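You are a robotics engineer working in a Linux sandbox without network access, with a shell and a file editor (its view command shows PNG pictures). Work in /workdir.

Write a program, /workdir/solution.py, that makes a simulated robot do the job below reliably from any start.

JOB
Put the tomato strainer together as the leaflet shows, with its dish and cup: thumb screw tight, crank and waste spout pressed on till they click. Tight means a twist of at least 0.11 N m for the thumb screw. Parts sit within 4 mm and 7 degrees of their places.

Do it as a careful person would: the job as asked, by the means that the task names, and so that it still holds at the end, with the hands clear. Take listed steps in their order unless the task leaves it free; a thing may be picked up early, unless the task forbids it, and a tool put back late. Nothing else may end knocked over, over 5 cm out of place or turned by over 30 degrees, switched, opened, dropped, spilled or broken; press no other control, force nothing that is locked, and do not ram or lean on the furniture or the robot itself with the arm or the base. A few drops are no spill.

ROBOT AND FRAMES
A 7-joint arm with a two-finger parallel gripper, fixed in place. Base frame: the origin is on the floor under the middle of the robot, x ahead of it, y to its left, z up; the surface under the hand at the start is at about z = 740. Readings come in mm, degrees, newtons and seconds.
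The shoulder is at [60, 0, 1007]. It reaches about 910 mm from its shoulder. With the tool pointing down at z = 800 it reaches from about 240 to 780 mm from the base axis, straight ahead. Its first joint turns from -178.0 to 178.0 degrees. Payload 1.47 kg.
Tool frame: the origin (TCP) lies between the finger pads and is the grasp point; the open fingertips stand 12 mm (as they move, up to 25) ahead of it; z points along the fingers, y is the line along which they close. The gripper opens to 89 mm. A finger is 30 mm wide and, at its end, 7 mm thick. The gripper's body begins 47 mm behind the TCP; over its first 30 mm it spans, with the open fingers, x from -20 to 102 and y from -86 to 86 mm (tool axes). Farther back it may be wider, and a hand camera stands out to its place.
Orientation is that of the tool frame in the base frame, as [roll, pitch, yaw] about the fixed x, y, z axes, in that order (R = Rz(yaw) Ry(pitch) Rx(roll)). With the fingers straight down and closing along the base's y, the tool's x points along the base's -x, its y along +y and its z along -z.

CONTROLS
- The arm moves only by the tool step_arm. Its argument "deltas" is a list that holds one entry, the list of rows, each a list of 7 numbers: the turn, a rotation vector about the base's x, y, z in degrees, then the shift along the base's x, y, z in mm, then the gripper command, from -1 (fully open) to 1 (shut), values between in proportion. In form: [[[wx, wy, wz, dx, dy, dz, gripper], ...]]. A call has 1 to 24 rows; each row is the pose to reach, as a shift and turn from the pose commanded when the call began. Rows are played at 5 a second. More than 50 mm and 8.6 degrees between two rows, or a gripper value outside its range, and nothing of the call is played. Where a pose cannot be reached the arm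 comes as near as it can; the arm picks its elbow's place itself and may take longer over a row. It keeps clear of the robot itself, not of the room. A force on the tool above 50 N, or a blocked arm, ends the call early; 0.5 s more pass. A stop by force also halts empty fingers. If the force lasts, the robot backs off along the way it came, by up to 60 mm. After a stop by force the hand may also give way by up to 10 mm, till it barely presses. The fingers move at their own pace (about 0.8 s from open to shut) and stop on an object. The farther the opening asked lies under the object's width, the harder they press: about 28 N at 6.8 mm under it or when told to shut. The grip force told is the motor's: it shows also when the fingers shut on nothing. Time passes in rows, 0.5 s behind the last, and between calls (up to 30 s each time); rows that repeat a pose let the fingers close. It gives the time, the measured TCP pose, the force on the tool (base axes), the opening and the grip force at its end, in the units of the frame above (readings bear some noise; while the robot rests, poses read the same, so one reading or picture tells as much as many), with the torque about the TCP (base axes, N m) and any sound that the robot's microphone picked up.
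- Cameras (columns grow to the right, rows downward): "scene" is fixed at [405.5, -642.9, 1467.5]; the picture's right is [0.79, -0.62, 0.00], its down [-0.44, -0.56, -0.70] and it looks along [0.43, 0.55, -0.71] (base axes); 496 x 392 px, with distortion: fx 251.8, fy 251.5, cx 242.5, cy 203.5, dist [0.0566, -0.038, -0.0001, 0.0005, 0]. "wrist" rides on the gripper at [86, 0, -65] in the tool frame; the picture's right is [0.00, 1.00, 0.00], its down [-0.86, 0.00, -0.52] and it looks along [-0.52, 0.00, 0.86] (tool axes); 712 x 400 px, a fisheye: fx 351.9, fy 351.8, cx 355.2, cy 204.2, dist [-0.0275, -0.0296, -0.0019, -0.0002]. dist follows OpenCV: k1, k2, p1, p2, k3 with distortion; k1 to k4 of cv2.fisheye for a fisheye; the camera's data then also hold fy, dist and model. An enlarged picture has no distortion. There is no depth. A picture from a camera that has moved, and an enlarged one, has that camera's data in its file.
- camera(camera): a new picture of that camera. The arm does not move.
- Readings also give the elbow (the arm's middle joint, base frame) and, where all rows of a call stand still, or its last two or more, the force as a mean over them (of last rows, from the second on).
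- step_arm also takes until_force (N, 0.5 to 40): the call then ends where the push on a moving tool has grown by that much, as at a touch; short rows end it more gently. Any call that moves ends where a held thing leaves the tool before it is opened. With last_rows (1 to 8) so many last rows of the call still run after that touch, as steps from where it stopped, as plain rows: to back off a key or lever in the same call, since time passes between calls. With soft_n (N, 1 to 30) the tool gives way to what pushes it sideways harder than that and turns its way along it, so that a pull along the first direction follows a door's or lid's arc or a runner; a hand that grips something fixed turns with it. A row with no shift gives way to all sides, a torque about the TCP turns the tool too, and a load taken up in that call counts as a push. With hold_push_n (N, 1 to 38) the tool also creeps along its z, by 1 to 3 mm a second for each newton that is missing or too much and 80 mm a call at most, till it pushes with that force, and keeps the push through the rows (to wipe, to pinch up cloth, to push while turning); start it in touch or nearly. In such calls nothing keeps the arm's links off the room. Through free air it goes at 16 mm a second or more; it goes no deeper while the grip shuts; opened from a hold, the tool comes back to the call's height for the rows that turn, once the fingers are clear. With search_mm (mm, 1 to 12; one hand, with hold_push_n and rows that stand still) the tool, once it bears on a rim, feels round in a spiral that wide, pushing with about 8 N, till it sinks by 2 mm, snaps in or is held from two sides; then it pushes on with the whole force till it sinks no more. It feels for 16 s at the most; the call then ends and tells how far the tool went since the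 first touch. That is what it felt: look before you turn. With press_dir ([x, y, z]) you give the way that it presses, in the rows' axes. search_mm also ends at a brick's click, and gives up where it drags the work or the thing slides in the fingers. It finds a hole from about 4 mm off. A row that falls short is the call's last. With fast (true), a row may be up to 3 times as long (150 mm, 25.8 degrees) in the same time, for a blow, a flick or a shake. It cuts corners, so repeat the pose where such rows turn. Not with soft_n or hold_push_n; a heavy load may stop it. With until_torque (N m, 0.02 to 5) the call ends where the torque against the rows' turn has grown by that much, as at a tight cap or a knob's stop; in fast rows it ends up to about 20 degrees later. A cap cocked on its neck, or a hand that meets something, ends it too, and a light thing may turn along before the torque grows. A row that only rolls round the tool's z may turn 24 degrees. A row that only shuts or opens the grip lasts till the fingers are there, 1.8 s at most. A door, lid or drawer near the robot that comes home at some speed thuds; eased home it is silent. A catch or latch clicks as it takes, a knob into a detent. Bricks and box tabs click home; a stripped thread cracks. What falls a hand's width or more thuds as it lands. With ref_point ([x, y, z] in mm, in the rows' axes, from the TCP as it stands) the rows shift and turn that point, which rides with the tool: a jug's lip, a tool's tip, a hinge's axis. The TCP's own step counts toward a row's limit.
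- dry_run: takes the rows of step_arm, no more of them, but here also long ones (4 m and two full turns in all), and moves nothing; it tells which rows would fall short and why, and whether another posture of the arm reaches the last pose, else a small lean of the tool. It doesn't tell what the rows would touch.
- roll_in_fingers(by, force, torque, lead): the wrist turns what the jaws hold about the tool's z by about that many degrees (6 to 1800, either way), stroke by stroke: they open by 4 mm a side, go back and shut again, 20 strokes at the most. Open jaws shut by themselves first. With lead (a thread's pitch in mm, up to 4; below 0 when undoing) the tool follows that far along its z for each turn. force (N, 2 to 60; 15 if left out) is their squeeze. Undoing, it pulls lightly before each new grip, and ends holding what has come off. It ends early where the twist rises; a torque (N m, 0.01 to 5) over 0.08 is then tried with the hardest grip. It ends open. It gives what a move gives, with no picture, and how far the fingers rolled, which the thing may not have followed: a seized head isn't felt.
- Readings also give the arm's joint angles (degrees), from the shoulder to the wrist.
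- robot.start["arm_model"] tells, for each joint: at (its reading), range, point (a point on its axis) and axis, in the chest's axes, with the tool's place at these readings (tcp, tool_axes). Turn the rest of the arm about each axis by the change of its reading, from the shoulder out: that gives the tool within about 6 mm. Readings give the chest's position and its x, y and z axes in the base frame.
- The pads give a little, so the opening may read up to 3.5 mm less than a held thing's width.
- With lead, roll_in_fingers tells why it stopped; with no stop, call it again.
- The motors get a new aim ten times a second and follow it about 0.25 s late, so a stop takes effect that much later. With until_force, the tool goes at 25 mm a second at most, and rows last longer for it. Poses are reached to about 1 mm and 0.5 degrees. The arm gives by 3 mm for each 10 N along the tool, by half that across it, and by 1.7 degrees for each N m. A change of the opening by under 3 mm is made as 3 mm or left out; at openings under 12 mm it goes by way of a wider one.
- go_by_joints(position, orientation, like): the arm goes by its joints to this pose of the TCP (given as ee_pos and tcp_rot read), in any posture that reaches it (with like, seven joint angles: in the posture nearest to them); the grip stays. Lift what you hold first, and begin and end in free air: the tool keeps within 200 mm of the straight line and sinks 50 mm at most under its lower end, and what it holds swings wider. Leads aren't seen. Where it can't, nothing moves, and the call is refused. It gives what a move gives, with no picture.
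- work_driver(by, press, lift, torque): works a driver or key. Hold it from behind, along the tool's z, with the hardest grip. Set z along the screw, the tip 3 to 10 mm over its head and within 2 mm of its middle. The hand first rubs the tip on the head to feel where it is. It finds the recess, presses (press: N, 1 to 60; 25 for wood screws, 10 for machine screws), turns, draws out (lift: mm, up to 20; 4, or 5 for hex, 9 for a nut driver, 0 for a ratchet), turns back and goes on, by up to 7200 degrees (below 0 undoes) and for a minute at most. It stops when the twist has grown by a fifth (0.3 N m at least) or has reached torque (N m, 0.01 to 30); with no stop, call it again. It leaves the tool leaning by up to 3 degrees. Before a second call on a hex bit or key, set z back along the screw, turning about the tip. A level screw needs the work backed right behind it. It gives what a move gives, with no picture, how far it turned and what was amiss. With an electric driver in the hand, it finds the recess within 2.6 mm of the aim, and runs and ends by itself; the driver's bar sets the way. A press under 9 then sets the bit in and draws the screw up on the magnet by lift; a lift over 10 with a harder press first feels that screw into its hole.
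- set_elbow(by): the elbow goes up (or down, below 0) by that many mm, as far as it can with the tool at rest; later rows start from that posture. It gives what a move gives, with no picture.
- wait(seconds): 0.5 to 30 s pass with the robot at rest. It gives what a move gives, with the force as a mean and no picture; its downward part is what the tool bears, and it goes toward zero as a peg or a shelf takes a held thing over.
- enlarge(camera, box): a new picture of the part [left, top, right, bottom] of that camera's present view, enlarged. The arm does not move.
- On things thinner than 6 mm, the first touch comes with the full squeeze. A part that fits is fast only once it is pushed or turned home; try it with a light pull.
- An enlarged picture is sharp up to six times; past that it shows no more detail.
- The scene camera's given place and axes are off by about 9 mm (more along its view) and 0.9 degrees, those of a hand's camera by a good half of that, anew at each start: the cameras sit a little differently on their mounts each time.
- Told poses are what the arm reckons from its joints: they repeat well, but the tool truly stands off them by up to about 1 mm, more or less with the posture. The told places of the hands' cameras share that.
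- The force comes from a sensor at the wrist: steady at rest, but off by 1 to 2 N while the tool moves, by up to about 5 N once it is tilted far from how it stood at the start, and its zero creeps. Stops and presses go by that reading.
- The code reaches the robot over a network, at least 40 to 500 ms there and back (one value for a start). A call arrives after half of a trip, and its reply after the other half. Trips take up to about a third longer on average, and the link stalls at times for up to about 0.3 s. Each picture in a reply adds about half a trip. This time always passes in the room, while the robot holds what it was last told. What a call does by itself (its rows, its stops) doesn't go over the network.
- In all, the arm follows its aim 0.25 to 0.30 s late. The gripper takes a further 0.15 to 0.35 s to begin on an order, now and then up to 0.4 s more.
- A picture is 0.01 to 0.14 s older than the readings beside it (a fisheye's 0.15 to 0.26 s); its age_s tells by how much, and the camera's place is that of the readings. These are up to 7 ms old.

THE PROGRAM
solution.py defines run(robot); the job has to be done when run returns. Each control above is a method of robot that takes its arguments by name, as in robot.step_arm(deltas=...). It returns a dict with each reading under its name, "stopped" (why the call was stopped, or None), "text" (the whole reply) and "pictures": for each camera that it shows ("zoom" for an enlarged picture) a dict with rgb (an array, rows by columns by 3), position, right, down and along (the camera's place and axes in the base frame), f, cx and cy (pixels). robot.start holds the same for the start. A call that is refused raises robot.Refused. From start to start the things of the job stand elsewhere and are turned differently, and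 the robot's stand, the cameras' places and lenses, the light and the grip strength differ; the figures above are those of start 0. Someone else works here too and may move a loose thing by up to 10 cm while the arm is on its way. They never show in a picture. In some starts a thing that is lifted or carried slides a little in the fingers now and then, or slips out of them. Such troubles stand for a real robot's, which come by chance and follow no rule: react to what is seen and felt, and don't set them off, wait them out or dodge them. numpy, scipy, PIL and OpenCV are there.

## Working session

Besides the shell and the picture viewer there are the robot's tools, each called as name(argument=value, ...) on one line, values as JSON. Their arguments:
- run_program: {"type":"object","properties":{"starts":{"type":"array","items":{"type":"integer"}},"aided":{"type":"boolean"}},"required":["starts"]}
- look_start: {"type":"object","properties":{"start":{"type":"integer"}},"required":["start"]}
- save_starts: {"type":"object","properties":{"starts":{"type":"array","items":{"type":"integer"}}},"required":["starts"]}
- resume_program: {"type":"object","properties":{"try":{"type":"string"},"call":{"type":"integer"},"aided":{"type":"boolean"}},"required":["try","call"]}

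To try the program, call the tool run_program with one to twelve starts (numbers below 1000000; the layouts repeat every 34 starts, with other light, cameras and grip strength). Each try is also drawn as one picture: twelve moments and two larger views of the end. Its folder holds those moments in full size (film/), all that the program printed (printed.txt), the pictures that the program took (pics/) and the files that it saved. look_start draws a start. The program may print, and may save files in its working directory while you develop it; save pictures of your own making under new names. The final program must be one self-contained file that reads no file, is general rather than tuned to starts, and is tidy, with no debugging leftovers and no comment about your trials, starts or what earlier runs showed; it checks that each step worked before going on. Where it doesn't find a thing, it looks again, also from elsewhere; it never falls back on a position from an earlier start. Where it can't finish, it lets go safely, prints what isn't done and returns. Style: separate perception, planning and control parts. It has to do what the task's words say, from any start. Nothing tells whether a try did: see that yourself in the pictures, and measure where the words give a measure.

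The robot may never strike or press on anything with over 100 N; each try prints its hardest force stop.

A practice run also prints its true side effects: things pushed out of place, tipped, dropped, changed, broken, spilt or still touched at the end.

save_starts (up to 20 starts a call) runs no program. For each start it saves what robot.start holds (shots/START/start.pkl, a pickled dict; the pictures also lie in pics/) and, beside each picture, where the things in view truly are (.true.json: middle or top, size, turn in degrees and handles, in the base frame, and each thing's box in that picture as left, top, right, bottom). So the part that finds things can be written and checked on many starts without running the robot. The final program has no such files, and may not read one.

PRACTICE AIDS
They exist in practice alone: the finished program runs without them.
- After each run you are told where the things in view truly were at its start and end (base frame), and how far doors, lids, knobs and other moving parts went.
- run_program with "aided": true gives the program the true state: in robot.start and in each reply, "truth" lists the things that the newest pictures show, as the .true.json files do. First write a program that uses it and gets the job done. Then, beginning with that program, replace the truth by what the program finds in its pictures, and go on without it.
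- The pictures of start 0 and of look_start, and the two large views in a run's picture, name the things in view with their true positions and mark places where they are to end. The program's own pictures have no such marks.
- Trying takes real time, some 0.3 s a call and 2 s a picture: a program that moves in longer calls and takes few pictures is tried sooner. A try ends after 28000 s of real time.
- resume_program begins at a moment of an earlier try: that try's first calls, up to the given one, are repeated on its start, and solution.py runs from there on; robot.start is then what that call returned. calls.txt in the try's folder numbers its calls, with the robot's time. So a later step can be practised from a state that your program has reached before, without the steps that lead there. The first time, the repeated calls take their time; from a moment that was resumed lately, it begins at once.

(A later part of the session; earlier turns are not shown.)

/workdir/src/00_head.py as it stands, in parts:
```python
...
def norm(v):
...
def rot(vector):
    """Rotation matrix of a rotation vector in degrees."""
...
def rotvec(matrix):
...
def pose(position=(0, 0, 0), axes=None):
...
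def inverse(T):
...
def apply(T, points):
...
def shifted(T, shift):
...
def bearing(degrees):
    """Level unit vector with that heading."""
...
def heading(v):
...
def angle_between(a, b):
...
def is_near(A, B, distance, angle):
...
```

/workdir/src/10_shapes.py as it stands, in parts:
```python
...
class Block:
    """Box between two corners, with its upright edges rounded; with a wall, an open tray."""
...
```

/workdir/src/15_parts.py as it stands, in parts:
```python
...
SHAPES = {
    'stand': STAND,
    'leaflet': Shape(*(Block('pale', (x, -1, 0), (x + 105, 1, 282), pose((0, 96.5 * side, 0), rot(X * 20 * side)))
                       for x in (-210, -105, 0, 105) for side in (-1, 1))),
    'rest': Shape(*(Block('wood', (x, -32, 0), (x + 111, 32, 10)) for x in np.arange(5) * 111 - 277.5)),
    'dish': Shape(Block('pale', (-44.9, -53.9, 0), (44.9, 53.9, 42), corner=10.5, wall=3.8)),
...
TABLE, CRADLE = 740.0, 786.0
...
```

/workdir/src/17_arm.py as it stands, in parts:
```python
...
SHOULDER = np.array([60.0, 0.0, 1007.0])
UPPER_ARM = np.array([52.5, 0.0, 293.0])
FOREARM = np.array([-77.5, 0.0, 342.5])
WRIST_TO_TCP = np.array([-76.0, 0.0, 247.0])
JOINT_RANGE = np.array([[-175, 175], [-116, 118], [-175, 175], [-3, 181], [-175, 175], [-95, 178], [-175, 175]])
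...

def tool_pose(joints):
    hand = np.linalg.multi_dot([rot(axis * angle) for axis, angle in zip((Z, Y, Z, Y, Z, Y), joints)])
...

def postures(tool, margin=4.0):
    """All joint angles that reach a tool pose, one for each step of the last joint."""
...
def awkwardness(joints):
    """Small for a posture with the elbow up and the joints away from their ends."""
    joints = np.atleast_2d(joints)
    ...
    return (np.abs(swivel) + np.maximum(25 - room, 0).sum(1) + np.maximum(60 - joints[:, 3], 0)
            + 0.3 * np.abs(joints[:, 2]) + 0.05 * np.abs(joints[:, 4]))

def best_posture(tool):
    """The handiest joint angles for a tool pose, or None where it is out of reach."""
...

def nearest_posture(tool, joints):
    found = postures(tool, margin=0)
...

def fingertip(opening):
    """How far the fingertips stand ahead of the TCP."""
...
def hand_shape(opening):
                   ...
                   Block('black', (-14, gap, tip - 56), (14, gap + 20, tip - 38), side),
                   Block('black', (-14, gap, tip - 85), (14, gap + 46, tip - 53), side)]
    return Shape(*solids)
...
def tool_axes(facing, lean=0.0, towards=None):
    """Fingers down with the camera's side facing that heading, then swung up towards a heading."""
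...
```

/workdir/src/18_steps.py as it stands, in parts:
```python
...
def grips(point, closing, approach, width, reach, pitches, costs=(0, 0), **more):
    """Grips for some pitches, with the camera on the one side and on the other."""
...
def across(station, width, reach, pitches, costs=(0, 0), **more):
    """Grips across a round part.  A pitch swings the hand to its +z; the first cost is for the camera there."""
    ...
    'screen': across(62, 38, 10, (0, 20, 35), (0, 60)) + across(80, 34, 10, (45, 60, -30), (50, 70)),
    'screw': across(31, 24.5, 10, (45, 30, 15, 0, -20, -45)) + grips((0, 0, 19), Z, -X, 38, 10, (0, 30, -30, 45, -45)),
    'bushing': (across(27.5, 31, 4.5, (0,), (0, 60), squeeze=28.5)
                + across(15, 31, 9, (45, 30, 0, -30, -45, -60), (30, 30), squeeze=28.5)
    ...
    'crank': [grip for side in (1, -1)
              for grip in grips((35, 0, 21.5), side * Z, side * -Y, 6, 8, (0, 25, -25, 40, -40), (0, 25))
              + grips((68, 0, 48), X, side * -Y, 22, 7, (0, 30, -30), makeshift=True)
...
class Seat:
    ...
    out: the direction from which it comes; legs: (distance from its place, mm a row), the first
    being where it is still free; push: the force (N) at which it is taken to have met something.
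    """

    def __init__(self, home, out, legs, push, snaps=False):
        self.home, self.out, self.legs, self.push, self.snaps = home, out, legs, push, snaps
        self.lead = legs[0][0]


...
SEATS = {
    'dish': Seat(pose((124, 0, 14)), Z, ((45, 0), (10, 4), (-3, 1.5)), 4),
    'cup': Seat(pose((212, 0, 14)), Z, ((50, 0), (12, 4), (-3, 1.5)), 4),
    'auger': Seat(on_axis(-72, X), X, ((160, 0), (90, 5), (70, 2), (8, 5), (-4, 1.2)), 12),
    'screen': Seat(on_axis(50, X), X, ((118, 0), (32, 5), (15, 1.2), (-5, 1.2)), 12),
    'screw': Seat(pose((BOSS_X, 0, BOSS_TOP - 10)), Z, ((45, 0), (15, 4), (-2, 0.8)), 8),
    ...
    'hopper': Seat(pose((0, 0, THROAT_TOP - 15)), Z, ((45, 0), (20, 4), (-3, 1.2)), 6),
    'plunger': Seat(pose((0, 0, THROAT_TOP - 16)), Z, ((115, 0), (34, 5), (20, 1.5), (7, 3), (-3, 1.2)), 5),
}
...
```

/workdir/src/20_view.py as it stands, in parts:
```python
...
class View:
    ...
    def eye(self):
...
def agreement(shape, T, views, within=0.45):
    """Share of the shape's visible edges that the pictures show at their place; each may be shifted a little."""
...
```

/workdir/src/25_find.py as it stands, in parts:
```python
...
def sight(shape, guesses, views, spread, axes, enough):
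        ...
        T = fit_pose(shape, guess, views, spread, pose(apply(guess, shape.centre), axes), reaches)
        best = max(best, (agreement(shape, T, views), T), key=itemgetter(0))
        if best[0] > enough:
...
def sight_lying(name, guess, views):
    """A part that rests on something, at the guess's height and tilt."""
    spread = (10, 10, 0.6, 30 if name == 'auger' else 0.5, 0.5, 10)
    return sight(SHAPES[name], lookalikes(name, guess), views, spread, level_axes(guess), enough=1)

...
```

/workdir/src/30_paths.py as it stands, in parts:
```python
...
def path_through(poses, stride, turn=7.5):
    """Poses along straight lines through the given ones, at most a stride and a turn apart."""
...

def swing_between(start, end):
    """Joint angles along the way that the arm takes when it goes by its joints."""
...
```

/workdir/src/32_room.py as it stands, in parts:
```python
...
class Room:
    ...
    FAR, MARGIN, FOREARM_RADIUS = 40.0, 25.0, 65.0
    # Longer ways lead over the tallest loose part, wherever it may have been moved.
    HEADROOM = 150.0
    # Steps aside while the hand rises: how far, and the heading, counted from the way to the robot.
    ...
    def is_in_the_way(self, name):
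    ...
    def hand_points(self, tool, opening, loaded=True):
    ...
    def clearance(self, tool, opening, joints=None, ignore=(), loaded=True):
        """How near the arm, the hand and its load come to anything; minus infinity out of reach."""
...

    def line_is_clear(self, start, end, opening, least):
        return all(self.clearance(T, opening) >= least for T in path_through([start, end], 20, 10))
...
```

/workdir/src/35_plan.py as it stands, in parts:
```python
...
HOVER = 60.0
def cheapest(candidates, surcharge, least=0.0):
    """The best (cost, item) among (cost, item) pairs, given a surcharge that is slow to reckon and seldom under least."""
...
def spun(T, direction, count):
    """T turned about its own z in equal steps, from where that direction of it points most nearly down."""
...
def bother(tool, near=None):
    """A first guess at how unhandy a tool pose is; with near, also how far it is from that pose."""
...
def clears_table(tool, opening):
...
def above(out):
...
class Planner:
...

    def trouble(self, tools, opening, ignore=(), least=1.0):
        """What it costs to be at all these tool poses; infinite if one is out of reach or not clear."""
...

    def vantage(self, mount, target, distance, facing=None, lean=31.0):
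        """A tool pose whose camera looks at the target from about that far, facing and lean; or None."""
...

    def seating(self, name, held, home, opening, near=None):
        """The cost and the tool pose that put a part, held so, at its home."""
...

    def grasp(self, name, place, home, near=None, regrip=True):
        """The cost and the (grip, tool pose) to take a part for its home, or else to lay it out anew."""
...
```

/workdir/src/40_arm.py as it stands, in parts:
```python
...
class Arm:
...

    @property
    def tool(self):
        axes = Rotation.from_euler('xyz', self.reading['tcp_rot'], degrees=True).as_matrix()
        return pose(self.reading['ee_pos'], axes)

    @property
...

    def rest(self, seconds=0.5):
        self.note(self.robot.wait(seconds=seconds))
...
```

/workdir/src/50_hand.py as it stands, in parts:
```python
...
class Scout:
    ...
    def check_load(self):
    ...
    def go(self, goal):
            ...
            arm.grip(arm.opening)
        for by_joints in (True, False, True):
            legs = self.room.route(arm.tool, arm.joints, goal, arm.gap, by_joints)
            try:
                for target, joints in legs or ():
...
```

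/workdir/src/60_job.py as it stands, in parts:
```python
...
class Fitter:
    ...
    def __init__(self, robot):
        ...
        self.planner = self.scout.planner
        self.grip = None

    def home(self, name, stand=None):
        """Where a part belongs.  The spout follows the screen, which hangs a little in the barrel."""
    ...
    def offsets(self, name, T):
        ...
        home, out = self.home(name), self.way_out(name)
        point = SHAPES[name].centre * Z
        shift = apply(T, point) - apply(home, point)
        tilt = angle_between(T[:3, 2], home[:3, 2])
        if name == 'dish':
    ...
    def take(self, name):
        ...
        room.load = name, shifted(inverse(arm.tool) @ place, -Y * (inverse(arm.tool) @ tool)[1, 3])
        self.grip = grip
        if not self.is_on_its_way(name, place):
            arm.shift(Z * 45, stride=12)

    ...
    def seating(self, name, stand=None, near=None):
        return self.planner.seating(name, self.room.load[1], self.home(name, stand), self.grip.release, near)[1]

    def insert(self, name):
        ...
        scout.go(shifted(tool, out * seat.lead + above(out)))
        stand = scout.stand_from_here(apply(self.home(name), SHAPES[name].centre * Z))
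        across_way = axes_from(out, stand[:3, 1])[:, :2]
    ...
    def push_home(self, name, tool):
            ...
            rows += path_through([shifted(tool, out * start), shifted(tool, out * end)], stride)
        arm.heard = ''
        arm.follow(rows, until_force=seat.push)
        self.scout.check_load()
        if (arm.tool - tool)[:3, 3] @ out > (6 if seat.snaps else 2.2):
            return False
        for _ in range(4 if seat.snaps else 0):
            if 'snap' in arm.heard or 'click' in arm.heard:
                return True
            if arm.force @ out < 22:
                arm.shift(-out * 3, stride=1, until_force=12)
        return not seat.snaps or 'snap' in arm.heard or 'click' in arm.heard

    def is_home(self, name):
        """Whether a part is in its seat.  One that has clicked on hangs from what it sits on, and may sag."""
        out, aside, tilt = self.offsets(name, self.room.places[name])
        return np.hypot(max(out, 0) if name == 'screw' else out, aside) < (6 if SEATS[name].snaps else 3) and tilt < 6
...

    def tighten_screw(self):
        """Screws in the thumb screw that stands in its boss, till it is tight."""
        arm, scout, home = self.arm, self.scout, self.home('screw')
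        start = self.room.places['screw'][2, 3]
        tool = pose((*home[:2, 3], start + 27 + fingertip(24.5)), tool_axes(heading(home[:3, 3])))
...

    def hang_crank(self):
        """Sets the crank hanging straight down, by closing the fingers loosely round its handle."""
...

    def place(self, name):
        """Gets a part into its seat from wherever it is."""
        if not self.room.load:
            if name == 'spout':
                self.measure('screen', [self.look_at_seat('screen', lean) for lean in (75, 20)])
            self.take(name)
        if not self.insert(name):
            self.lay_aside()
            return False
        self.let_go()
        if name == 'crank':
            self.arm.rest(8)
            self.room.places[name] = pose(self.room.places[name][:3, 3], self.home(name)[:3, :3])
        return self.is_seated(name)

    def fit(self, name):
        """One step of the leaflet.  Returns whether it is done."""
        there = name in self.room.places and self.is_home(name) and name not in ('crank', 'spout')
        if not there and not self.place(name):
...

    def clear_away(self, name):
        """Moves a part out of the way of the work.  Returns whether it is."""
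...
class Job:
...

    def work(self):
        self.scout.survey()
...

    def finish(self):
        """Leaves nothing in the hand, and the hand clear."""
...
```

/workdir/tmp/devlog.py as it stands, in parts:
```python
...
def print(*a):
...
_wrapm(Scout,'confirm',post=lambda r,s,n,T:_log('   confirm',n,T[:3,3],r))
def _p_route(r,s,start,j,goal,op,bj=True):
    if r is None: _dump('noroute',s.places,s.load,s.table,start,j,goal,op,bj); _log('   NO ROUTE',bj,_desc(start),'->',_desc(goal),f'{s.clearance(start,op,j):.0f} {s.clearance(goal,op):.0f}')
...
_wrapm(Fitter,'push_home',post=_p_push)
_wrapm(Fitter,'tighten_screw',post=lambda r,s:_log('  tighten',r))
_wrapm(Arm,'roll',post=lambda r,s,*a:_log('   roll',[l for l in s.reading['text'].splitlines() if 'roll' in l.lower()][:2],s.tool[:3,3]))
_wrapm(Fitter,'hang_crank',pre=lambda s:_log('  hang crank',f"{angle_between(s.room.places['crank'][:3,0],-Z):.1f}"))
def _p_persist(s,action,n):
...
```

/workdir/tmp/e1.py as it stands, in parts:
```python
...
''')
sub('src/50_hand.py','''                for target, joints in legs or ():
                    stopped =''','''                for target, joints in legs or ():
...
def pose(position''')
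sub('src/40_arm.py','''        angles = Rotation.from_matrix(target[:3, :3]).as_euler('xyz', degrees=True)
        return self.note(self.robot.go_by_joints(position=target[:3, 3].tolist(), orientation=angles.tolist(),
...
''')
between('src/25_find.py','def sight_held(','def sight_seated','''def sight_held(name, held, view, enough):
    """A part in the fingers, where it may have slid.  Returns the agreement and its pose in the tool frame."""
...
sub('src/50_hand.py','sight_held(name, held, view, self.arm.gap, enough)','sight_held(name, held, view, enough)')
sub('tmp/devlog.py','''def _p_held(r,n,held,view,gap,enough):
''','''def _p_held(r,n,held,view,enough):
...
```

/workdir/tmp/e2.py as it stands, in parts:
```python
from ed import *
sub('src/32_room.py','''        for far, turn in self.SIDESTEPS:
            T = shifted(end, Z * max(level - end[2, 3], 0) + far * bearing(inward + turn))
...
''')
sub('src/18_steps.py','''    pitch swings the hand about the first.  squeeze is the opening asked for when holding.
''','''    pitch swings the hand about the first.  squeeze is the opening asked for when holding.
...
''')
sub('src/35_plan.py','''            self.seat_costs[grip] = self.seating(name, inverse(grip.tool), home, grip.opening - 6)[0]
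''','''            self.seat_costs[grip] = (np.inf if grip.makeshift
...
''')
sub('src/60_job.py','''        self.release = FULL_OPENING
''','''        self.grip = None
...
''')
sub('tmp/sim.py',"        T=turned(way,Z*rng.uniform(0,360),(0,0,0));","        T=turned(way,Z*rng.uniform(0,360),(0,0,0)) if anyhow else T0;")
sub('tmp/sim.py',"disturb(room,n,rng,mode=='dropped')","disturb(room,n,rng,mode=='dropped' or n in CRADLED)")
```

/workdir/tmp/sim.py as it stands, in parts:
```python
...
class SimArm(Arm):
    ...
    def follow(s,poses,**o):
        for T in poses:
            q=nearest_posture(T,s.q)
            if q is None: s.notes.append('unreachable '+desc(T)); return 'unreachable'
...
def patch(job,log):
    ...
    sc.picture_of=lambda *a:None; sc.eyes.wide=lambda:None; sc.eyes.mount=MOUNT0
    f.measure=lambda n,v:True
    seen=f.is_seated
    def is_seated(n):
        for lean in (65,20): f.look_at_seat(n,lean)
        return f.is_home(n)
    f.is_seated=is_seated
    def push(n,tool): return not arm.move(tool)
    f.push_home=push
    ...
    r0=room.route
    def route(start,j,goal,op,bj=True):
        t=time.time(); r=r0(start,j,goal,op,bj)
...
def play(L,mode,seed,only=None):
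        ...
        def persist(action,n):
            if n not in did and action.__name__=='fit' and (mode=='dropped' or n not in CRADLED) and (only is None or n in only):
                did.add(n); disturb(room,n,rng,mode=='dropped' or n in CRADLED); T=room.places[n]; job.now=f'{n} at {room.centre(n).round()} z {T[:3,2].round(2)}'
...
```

View /workdir/tmp/m.png

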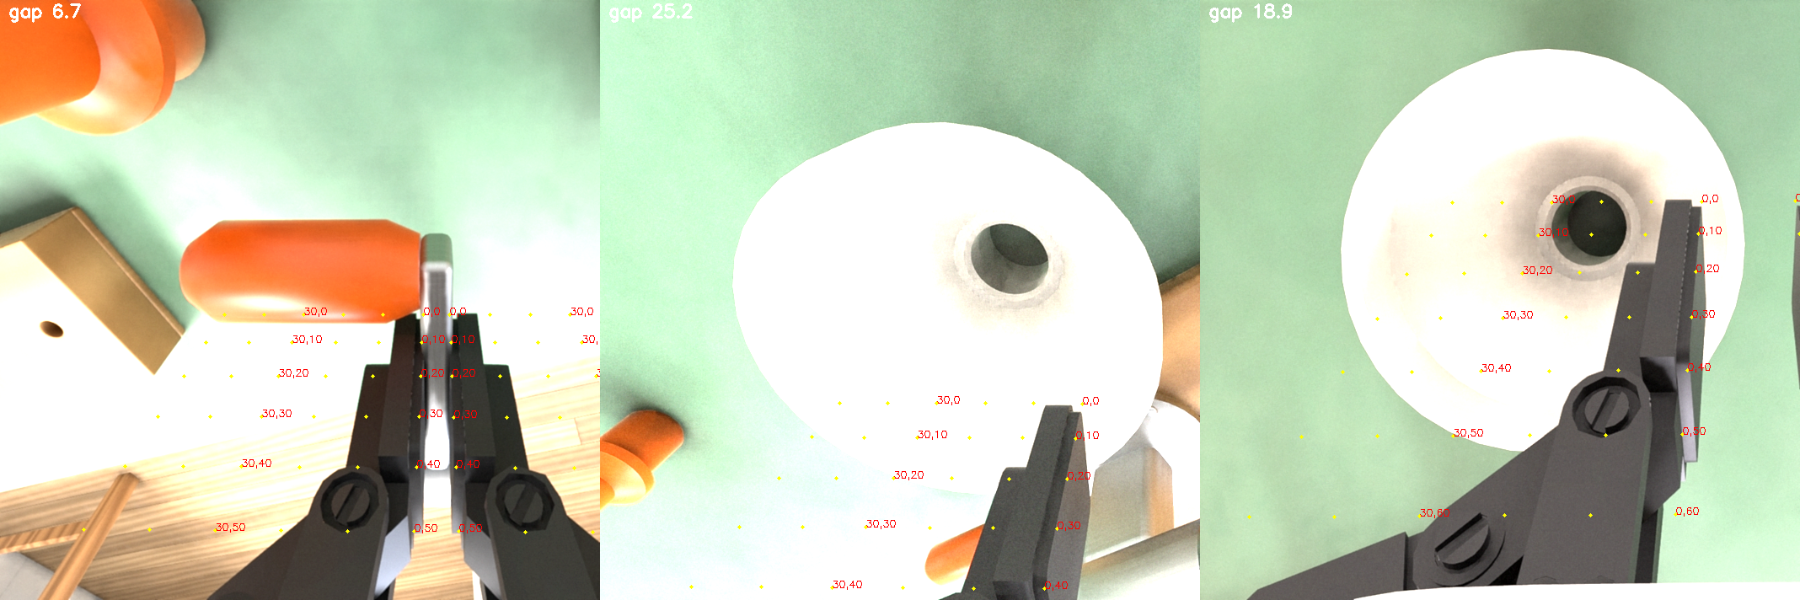

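```bash
cd /workdir/tmp; cat > e3.py <<'E'
from ed import *
# arm model
between('src/17_arm.py','def tool_pose(joints):','def postures(','''def arm_chain(joints):
    """The tool's pose, and each joint's axis with a point on it."""
    T, axes, points = pose(SHOULDER), [], []
    links = (0 * Z, 0 * Z, UPPER_ARM, FOREARM, 0 * Z, WRIST_TO_TCP, 0 * Z)
    for axis, angle, link in zip((Z, Y, Z, Y, Z, Y, Z), joints, links):
        axes.append(T[:3, :3] @ axis)
        points.append(T[:3, 3])
        T = T @ pose(axes=rot(axis * angle)) @ pose(link)
    return T * (-1, -1, 1, 1), np.array(axes), np.array(points)


def tool_pose(joints):
    return arm_chain(joints)[0]


def followed(joints, tool):
    """The joint angles with which the arm goes on from those to a near tool pose; None where it can't."""
    for _ in range(8):
        T, axes, points = arm_chain(joints)
        if is_near(T, tool, 1, 0.7):
            return joints
        J = np.hstack([np.radians(np.cross(axes, T[:3, 3] - points)), 3 * axes]).T
        error = np.r_[(tool - T)[:3, 3], 3 * rotvec(tool[:3, :3] @ T[:3, :3].T)]
        joints = np.clip(joints + J.T @ np.linalg.solve(J @ J.T + 0.02 * np.eye(6), error), *JOINT_RANGE.T)
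    return None


''')
between('src/17_arm.py','def nearest_posture','def fingertip','')
sub('src/17_arm.py','''    """Small for a posture with the elbow up and the joints away from their ends."""''','''    """Small for a posture with the elbow up, the wrist bent but not flipped, and the joints away from their ends."""''')
sub('src/17_arm.py','''            + 0.3 * np.abs(joints[:, 2]) + 0.05 * np.abs(joints[:, 4]))''','''            + 0.3 * np.abs(joints[:, 2]) + 0.15 * np.abs(joints[:, 4]) + 0.5 * np.maximum(25 - np.abs(joints[:, 5]), 0))''')
sub('src/17_arm.py','''                   Block('black', (-14, gap, tip - 85), (14, gap + 46, tip - 53), side)]''','''                   Block('black', (-14, gap, tip - 62), (14, gap + 32, tip - 51), side),
                   Block('black', (-13, gap, tip - 90), (13, 54 + 0.72 * gap, tip - 59), side)]''')
# router
between('src/32_room.py','    def line_is_clear',None,'''    def line(self, start, joints, end, opening, least):
        """The joint angles at the end of a straight way; None if it isn't clear or the arm can't follow it."""
        for T in path_through([start, end], 20, 8):
            joints = followed(joints, T)
            if joints is None or self.clearance(T, opening, joints) < least:
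                return None
        return joints

    def swing(self, start, end, opening):
        """The legs of a way by the joints, each as direct as the robot wants it; None if it isn't clear."""
        angles = np.linspace(start, end, int(np.abs((end - start) * (3, 3, 2, 2, 1, 1, 0.7)).max() / 7) + 3)
        tools = [tool_pose(joints) for joints in angles]
        if any(T[2, 2] > 0.5 or self.clearance(T, opening, joints) < self.MARGIN for T, joints in zip(tools, angles)):
            return None
        return [(tools[i], angles[i]) for i in breaks_in(np.array(tools)[:, :3, 3])]

    def exit(self, end, joints, level, opening, least):
        """A pose in free air, at that level or above, to which a clear line leads, with its joint angles; or None."""
        inward = heading(-end[:3, 3])
        for lean, (far, turn) in product((0, 25), self.SIDESTEPS):
            T = pose(end[:3, 3] + Z * max(level - end[2, 3], 0) + far * bearing(inward + turn),
                     rot(bearing(inward + 90) * lean) @ end[:3, :3])
            there = self.line(end, joints, T, opening, least) if self.clearance(T, opening) > self.MARGIN else None
            if there is not None:
                return T, there
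        return None

    def crossing(self, stations, opening, swinging):
        """The legs that join some (pose, joint angles) in free air, all by the joints or all straight; or None."""
        legs, (start, joints) = [], stations[0]
        for end, wanted in stations[1:]:
            if swinging:
                more, joints = self.swing(joints, wanted, opening), wanted
            else:
                more, joints = [(end, None)], self.line(start, joints, end, opening, self.MARGIN - 5)
            if more is None or joints is None:
                return None
            legs, start = legs + more, end
        return legs

    def route(self, start, joints, goal, opening, manners):
        """A clear way as a list of legs (pose, joint angles or None for a straight line), or None.

        manners: those to be tried in turn, of 'direct' (one short line), 'joints' and 'lines'.
        """
        ends = (start, joints), (goal, best_posture(goal))
        if ends[1][1] is None:
            return None
        gaps = [self.clearance(T, opening, angles) for T, angles in ends]
        least = [min(gap - 1, 0.7 * gap, self.MARGIN) for gap in gaps]
        if 'direct' in manners and is_near(start, goal, 130, 30):
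            there = self.line(start, joints, goal, opening, max(min(least), 4))
            if there is not None and awkwardness(there) < awkwardness(ends[1][1]) + 40:
                return [(goal, None)]
        floor = TABLE + (self.MARGIN + 1 if self.load else self.HEADROOM)
        own = [T[2, 3] + max(floor - self.hand_points(T, opening)[:, 2].min(), 0) for T in (start, goal)]
        levels = [own] + [[max(own) + lift] * 2 for lift in (0, 35, 80, 140, 220)] + [[T[2, 3] + 35 for T, _ in ends]]
        exit_of = lru_cache(None)(lambda i, level: self.exit(*ends[i], level, opening, least[i]))
        middle = heading((start + goal)[:3, 3])
        hub = pose(bearing(middle) * 520 + Z * 1150, tool_axes(middle, 15))
        for manner, via, level in product(manners, ([], [(hub, best_posture(hub))]), levels):
            rise, over = exit_of(0, level[0]), exit_of(1, level[1])
            if manner != 'direct' and rise and over:
                legs = self.crossing([rise, *via, over], opening, manner == 'joints')
                if legs:
                    return [(rise[0], None), *legs, (goal, None)]
        return None


''')
sub('src/32_room.py',"    # Longer ways lead over the tallest loose part, wherever it may have been moved.\n","    # The empty hand passes over the tallest loose part, wherever that may be; a load is kept low.\n")
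between('src/30_paths.py','def swing_between',None,'''def breaks_in(points):
    """Where to cut a bent way, so that no piece strays far from a straight line or sags under its ends."""
    aside = np.linalg.norm(points[:, None] - np.linspace(points[0], points[-1], 20), axis=2).min(1).max()
    if aside < 120 and points[:, 2].min() > points[[0, -1], 2].min() - 25:
        return [len(points) - 1]
    half = len(points) // 2
    return breaks_in(points[:half + 1]) + [half + i for i in breaks_in(points[half:])]


''')
sub('src/50_hand.py','''        for by_joints in (True, False, True):
            legs = self.room.route(arm.tool, arm.joints, goal, arm.gap, by_joints)
''','''        for manners in (('direct', 'joints', 'lines'), ('direct', 'lines'), ('joints',)):
            legs = self.room.route(arm.tool, arm.joints, goal, arm.gap, manners)
''')
# planner slack
between('src/35_plan.py','    def trouble(','    def vantage','''    def trouble(self, tools, opening, ignore=(), least=1.0, bend=38.0):
        """What it costs to be at all these tool poses; infinite if one is out of reach or not clear.

        least: the gap that the hand has to keep; bend: how far the elbow has to stay bent.
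        """
        strain, gap = 0.0, np.inf
        for tool in tools:
            joints = best_posture(tool) if clears_table(tool, opening) else None
            if joints is None or joints[3] < bend:
                return np.inf
            strain = max(strain, awkwardness(joints)[0])
            gap = min(gap, self.room.clearance(tool, opening, joints, ('table', *ignore), loaded=False))
            if gap < least:
                return np.inf
        return 0.6 * strain + 2 * max(7 - gap, 0)

''')
between('src/35_plan.py','    def seating(','    def grasp','''    def seating(self, name, held, home, opening, near=None, **limits):
        """The cost and the tool pose that put a part, held so, at its home."""
        seat, grip = SEATS[name], inverse(held)
        out = self.room.places['stand'][:3, :3] @ seat.out
        tools = [T @ grip for T in spun(home, grip[:3, 2], 2 if name == 'dish' else 24)
                 if name != 'crank' or T[2, 0] < 0.6]  # a crank that points steeply up would stay up
        shifts = (0 * Z, Z * HOVER, out * seat.lead / 2, out * seat.lead + above(out))
        return cheapest([(bother(tool, near), tool) for tool in tools], lambda tool: self.trouble(
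            [shifted(tool, shift) for shift in shifts], opening, (name,), **limits))

    def onward(self, name, grip, home):
        """What it costs to seat a part with this grip, with some room for a part that sits a little askew."""
        if grip not in self.seat_costs:
            self.seat_costs[grip] = (np.inf if grip.makeshift else
                                     self.seating(name, inverse(grip.tool), home, grip.release, least=2, bend=44)[0])
        return self.seat_costs[grip]

    def straightening(self, home):
        """The tool pose with the open fingers on either side of the hanging crank's handle; or None."""
        out = heading(home[:3, 2])
        tools = [pose(apply(home, (68, 0, 58)), rot(bearing(outward - 90) * roll) @ tool_axes(out + turn, tip, out))
                 @ pose(Z * (6 - fingertip(24)))
                 for turn, tip, roll, outward in product((0, 180), (-30, -15, 0, 15), (0, 10, 20), (out - 90,))]
        return cheapest([(bother(tool), tool) for tool in tools],
                        lambda tool: self.trouble([tool, shifted(tool, Z * 45), shifted(tool, Z * 90)], 60, ('crank',), 5))[1]

''')
sub('src/60_job.py','self.grip.release, near)[1]','self.grip.release, near,\n                                    least=0.3, bend=34)[1]')
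# grips and seats
sub('src/18_steps.py',"""    'screw': across(31, 24.5, 10, (45, 30, 15, 0, -20, -45)) + grips((0, 0, 19), Z, -X, 38, 10, (0, 30, -30, 45, -45)),
""","""    'screw': (across(31, 24.5, 10, (45, 30, 15), (70, 0)) + across(31, 24.5, 10, (0, -20, -45), (20, 0))
              + grips((0, 0, 19), Z, -X, 38, 10, (0, 30, -30, 45, -45), makeshift=True)),
""")
sub('src/18_steps.py',"side * -Y, 6, 8, (0, 25","side * -Y, 6, 6.5, (0, 25")
sub('src/18_steps.py',"""is taken to have met something.
    \"\"\"

    def __init__(self, home, out, legs, push, snaps=False):
        self.home, self.out, self.legs, self.push, self.snaps = home, out, legs, push, snaps
        self.lead = legs[0][0]
""","""is taken to have met something;
    borne: where along its z the seat bears it.
    \"\"\"

    def __init__(self, home, out, legs, push, borne=15.0, snaps=False):
        self.home, self.out, self.legs, self.push, self.snaps = home, out, legs, push, snaps
        self.lead, self.borne = legs[0][0], Z * borne
""")
sub('src/18_steps.py',"(8, 5), (-4, 1.2)), 12),","(8, 5), (-4, 1.2)), 12, borne=110),")
sub('src/18_steps.py',"THROAT_TOP - 16)), Z, ((115, 0), (34, 5), (20, 1.5), (7, 3), (-3, 1.2)), 5),","THROAT_TOP - 17)), Z, ((115, 0), (34, 5), (20, 1.5), (7, 3), (-3, 1.2)), 5, borne=40),")
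sub('src/60_job.py','''        point = SHAPES[name].centre * Z
        shift = apply(T, point) - apply(home, point)
''','''        shift = apply(T, SEATS[name].borne) - apply(home, SEATS[name].borne)
''')
sub('src/60_job.py','apply(self.home(name), SHAPES[name].centre * Z))','apply(self.home(name), seat.borne))')
between('src/60_job.py','    def hang_crank','    def place','''    def hang_crank(self, name):
        """Sets the crank hanging straight down, by closing the fingers loosely round its handle."""
        arm, home = self.arm, self.home(name)
        if angle_between(self.room.places[name][:3, 0], home[:3, 0]) < 2:
            return True
        tool = self.planner.straightening(home)
        if tool is not None:
            arm.opening = 60
            self.scout.go(shifted(tool, Z * 90))
            arm.move(tool, stride=5, until_force=4)
            if is_near(arm.tool, tool, 4, 4):
                arm.grip(24)
                arm.grip(50)
            arm.shift(Z * 90)
        self.measure(name, [self.look_at_seat(name, 40)])
        return angle_between(self.room.places[name][:3, 0], home[:3, 0]) < 6

''')
between('src/60_job.py','    def place(self','    def clear_away','''    def place(self, name):
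        """Gets a part into its seat from wherever it is.  Returns whether it is there."""
        if not self.room.load:
            if self.is_home(name) and (name in self.clicked or not SEATS[name].snaps):
                return True
            if name == 'spout':
                self.measure('screen', [self.look_at_seat('screen', lean) for lean in (75, 20)])
            self.take(name)
        if not self.insert(name):
            self.lay_aside()
            return False
        self.let_go()
        if name == 'crank':
            self.arm.rest(10)
            self.room.places[name] = pose(self.room.places[name][:3, 3], self.home(name)[:3, :3])
        return self.is_seated(name)

''')
sub('src/60_job.py','''        self.grip = None
''','''        self.grip = None
        self.clicked = set()
''')
sub('src/60_job.py','''        self.grip = grip
''','''        self.grip = grip
        self.clicked.discard(name)
''')
between('src/60_job.py','''        arm.heard = ''
        arm.follow(rows''','    def is_home','''        arm.heard = ''
        try:
            arm.follow(rows, until_force=seat.push)
            self.scout.check_load()
            if (arm.tool - tool)[:3, 3] @ out > (6 if seat.snaps else 2.2):
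                return False
            for _ in range(4):
                if seat.snaps and not arm.heard_click and arm.force @ out < 22:
                    arm.shift(-out * 3, stride=1, until_force=12)
            return arm.heard_click or not seat.snaps
        finally:
            if arm.heard_click:
                self.clicked.add(name)

''')
sub('src/40_arm.py','''    def rest(self''','''    @property
    def heard_click(self):
        return 'snap' in self.heard or 'click' in self.heard

    def rest(self''')
sub('src/60_job.py','''    def tighten_screw(self):
        """Screws in the thumb screw that stands in its boss, till it is tight."""
        arm, scout, home = self.arm, self.scout, self.home('screw')
''','''    def tighten_screw(self, name):
        """Screws in the thumb screw that stands in its boss.  Returns whether it is tight."""
        if not self.place(name):
            return False
        arm, scout, home = self.arm, self.scout, self.home('screw')
''')
between('src/60_job.py','    def work(self)','    def finish','''    def steps(self):
        """The leaflet's steps as (action, part), with what has to be moved out of their way."""
        fitter = self.fitter
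        for name in SEATS:
            for other in ('plunger', 'hopper') if name in ('bushing', 'crank') else ():
                if self.room.is_in_the_way(other):
                    yield fitter.clear_away, other
            yield fitter.tighten_screw if name == 'screw' else fitter.place, name
            self.done.append(name)
            print(f'The {name} is in its place.')
            if name == 'crank':
                yield fitter.hang_crank, name

    def work(self):
        self.scout.survey()
        for action, name in self.steps():
            if not self.persist(action, name):
                return

''')
sub('src/25_find.py','''    spread = (10, 10, 0.6, 30 if name == 'auger' else 0.5, 0.5, 10)
''','''    spread = (10, 10, 1.8, 0.9, 0.9, 10) if name == 'hopper' else (10, 10, 0.6, 30 if name == 'auger' else 0.5, 0.5, 10)
''')
sub('src/25_find.py','agreement(shape, T, views), T)','agreement(shape, T, views, 0.75 if shape is SHAPES[\'hopper\'] else 0.45), T)')
sub('tmp/devlog.py',"def _p_route(r,s,start,j,goal,op,bj=True):","def _p_route(r,s,start,j,goal,op,bj):")
sub('tmp/devlog.py',"post=lambda r,s:_log('  tighten',r)","post=lambda r,s,n:_log('  tighten',r)")
sub('tmp/devlog.py',"pre=lambda s:_log('  hang crank',f\"{angle_between(s.room.places['crank'][:3,0],-Z):.1f}\"))","pre=lambda s,n:_log('  hang crank',f\"{angle_between(s.room.places['crank'][:3,0],-Z):.1f}\"),post=lambda r,s,n:_log('  hung',r,f\"{angle_between(s.room.places['crank'][:3,0],-Z):.1f}\"))")
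sub('tmp/sim.py',"q=nearest_posture(T,s.q)","q=followed(s.q,T)")
sub('tmp/sim.py',"def route(start,j,goal,op,bj=True)","def route(start,j,goal,op,bj)")
sub('tmp/sim.py',"action.__name__=='fit'","action.__name__ in('place','tighten_screw')")
sub('tmp/sim.py',"    def push(n,tool): return not arm.move(tool)","    def push(n,tool): f.clicked.add(n); return not arm.move(tool)")
sub('tmp/sim.py',"    f.measure=lambda n,v:True","""    def measure(n,v):
        if n=='crank':
            room.places[n]=f.home(n)@pose(axes=rot(Z*4))
        return True
    f.measure=measure""")
sub('tmp/sim.py',"        for lean in (65,20): f.look_at_seat(n,lean)\n","        for lean in (65,20): measure(n,f.look_at_seat(n,lean))\n")
E
python3 e3.py; cat > k2.py <<'E'
from dev import *
q=np.array([81.3,-63.1,-49.0,126.3,-43.4,101.8,-137.1]); print(tool_pose(q).round(2))
T0=pose((479,332,831),tool_axes(15,40)); q=np.array([64,24,-7,129,82,-24,-44.]); t=time.time()
for T in path_through([T0,shifted(T0,Z*110),pose((556,321,941),tool_axes(0))],20,8):
    q=followed(q,T); print(q)
    if q is None: break
print(time.time()-t, best_posture(T0))
E
python3 k2.py; export OMP_NUM_THREADS=1; (timeout 500 python3 sim.py plain 0 1 2 3 4 > s0.txt 2>&1 & sleep 8; timeout 500 python3 sim.py plain 5 6 7 8 9 > s1.txt 2>&1; wait); tail -n 60 s0.txt s1.txt
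```

```text
[[  -1.      0.     -0.    390.97]
 [   0.      1.     -0.    -15.81]
 [   0.     -0.     -1.   1048.08]
 [  -0.     -0.      0.      1.  ]]
[ 64.88  22.09  -7.87 125.83  92.71 -23.28 -56.15]
[ 62.68  20.28  -5.85 122.42 103.24 -24.55 -68.57]
[ 59.25  18.56  -2.65 119.49 110.95 -26.5  -78.32]
[ 56.03  17.02   0.28 116.85 117.03 -28.53 -86.25]
[ 53.36  15.5    2.72 114.58 122.01 -30.46 -92.83]
[ 50.91  14.32   4.77 112.02 126.6  -32.55 -98.92]
[  41.25   19.41    9.64   99.61  143.81  -38.15 -118.58]
[  34.33   25.98   13.71   87.67  153.09  -46.36 -129.31]
[  30.51   34.12   16.21   74.23  158.04  -56.36 -135.22]
[  29.25   44.68   17.67   56.76  160.54  -68.6  -138.93]
None
0.00895237922668457 [ 64.09  24.05  -7.12 128.76  81.56 -23.58 -44.  ]
==> s0.txt <==
seed 0 layout 0 done 10 26s {(1, True): 47, (2, True): 10}
     Trying again: the screw is not yet where it should be.
seed 1 layout 1 done 10 21s {(1, True): 45, (2, True): 10}
seed 2 layout 2 done 10 20s {(1, True): 45, (2, True): 11}
seed 3 layout 3 done 10 26s {(1, True): 44, (2, True): 15}
     Trying again: the screw is not yet where it should be.
seed 4 layout 4 done 10 22s {(1, True): 45, (2, True): 11}

==> s1.txt <==
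seed 5 layout 5 done 10 27s {(1, True): 45, (2, True): 14}
     Trying again: the screw is not yet where it should be.
seed 6 layout 6 done 10 20s {(1, True): 41, (2, True): 15}
seed 7 layout 7 done 10 24s {(1, True): 43, (2, True): 14}
     Trying again: the screw is not yet where it should be.
seed 8 layout 8 done 10 27s {(1, True): 43, (2, True): 16}
     Trying again: the screw is not yet where it should be.
seed 9 layout 9 done 10 22s {(1, True): 42, (2, True): 13, (3, True): 1}
```

```bash
cd /workdir && cat build.sh && wc -l src/* && ls tmp runs | head -120
```

```text
#!/bin/bash
# usage: build.sh [extra files appended]
cd /workdir; cat src/*.py "$@" > solution.py; python3 -m py_compile solution.py
   114 src/00_head.py
   215 src/10_shapes.py
    83 src/15_parts.py
   137 src/17_arm.py
    93 src/18_steps.py
   175 src/20_view.py
   243 src/25_find.py
    35 src/30_paths.py
   159 src/32_room.py
   175 src/35_plan.py
    86 src/40_arm.py
    53 src/45_eyes.py
   191 src/50_hand.py
   315 src/60_job.py
  2074 total
runs:
002_start0
003_start0
004_start0
005_start0
006_start0
007_start0
008_start0
009_start0
009_start1
009_start2
009_start3
009_start4
009_start5
009_start6
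009_start7
009_start8
009_start9
010_start0
011_start0
011_start2
011_start3
011_start7
012_start0
013_start0
014_start0
015_start0
016_start0
017_start1
017_start4
018_start1
018_start4
019_start4
020_start1
020_start2
020_start4
020_start7
021_start1
021_start2
021_start7
022_start0
022_start1
022_start2
022_start3
022_start7
023_start2
023_start3
023_start4
023_start5
023_start6
023_start7
023_start8
023_start9
024_start3

tmp:
a.py
b1.py
b2.py
c1.py
c2.py
cal0.pkl
cal0.py
cal1.pkl
cfg.py
dev.py
devlog.py
e1.py
e2.py
e3.py
ed.py
f1.py
g1.py
h1.py
h2.py
k1.py
k2.py
kin.py
lay0.pkl
lay1.pkl
lay2.pkl
lay2_0.pkl
lay2_1.pkl
lay2_2.pkl
lay2_3.pkl
lay2_4.pkl
lay2_5.pkl
lay2_6.pkl
lay2_7.pkl
lay2_8.pkl
lay2_9.pkl
lay3.pkl
lay4.pkl
lay5.pkl
lg.sh
lib0.py
lib1.py
m.png
mont.py
noroute.pkl
o1.txt
o2.txt
p1.py
r1.py
rect.py
s.png
s0.png
s0.txt
s1.png
s1.txt
s3.png
shapefit.py
sim.py
st.py
t1.py
t2.py
t3.py
v1.py
w.png
x1.py
```

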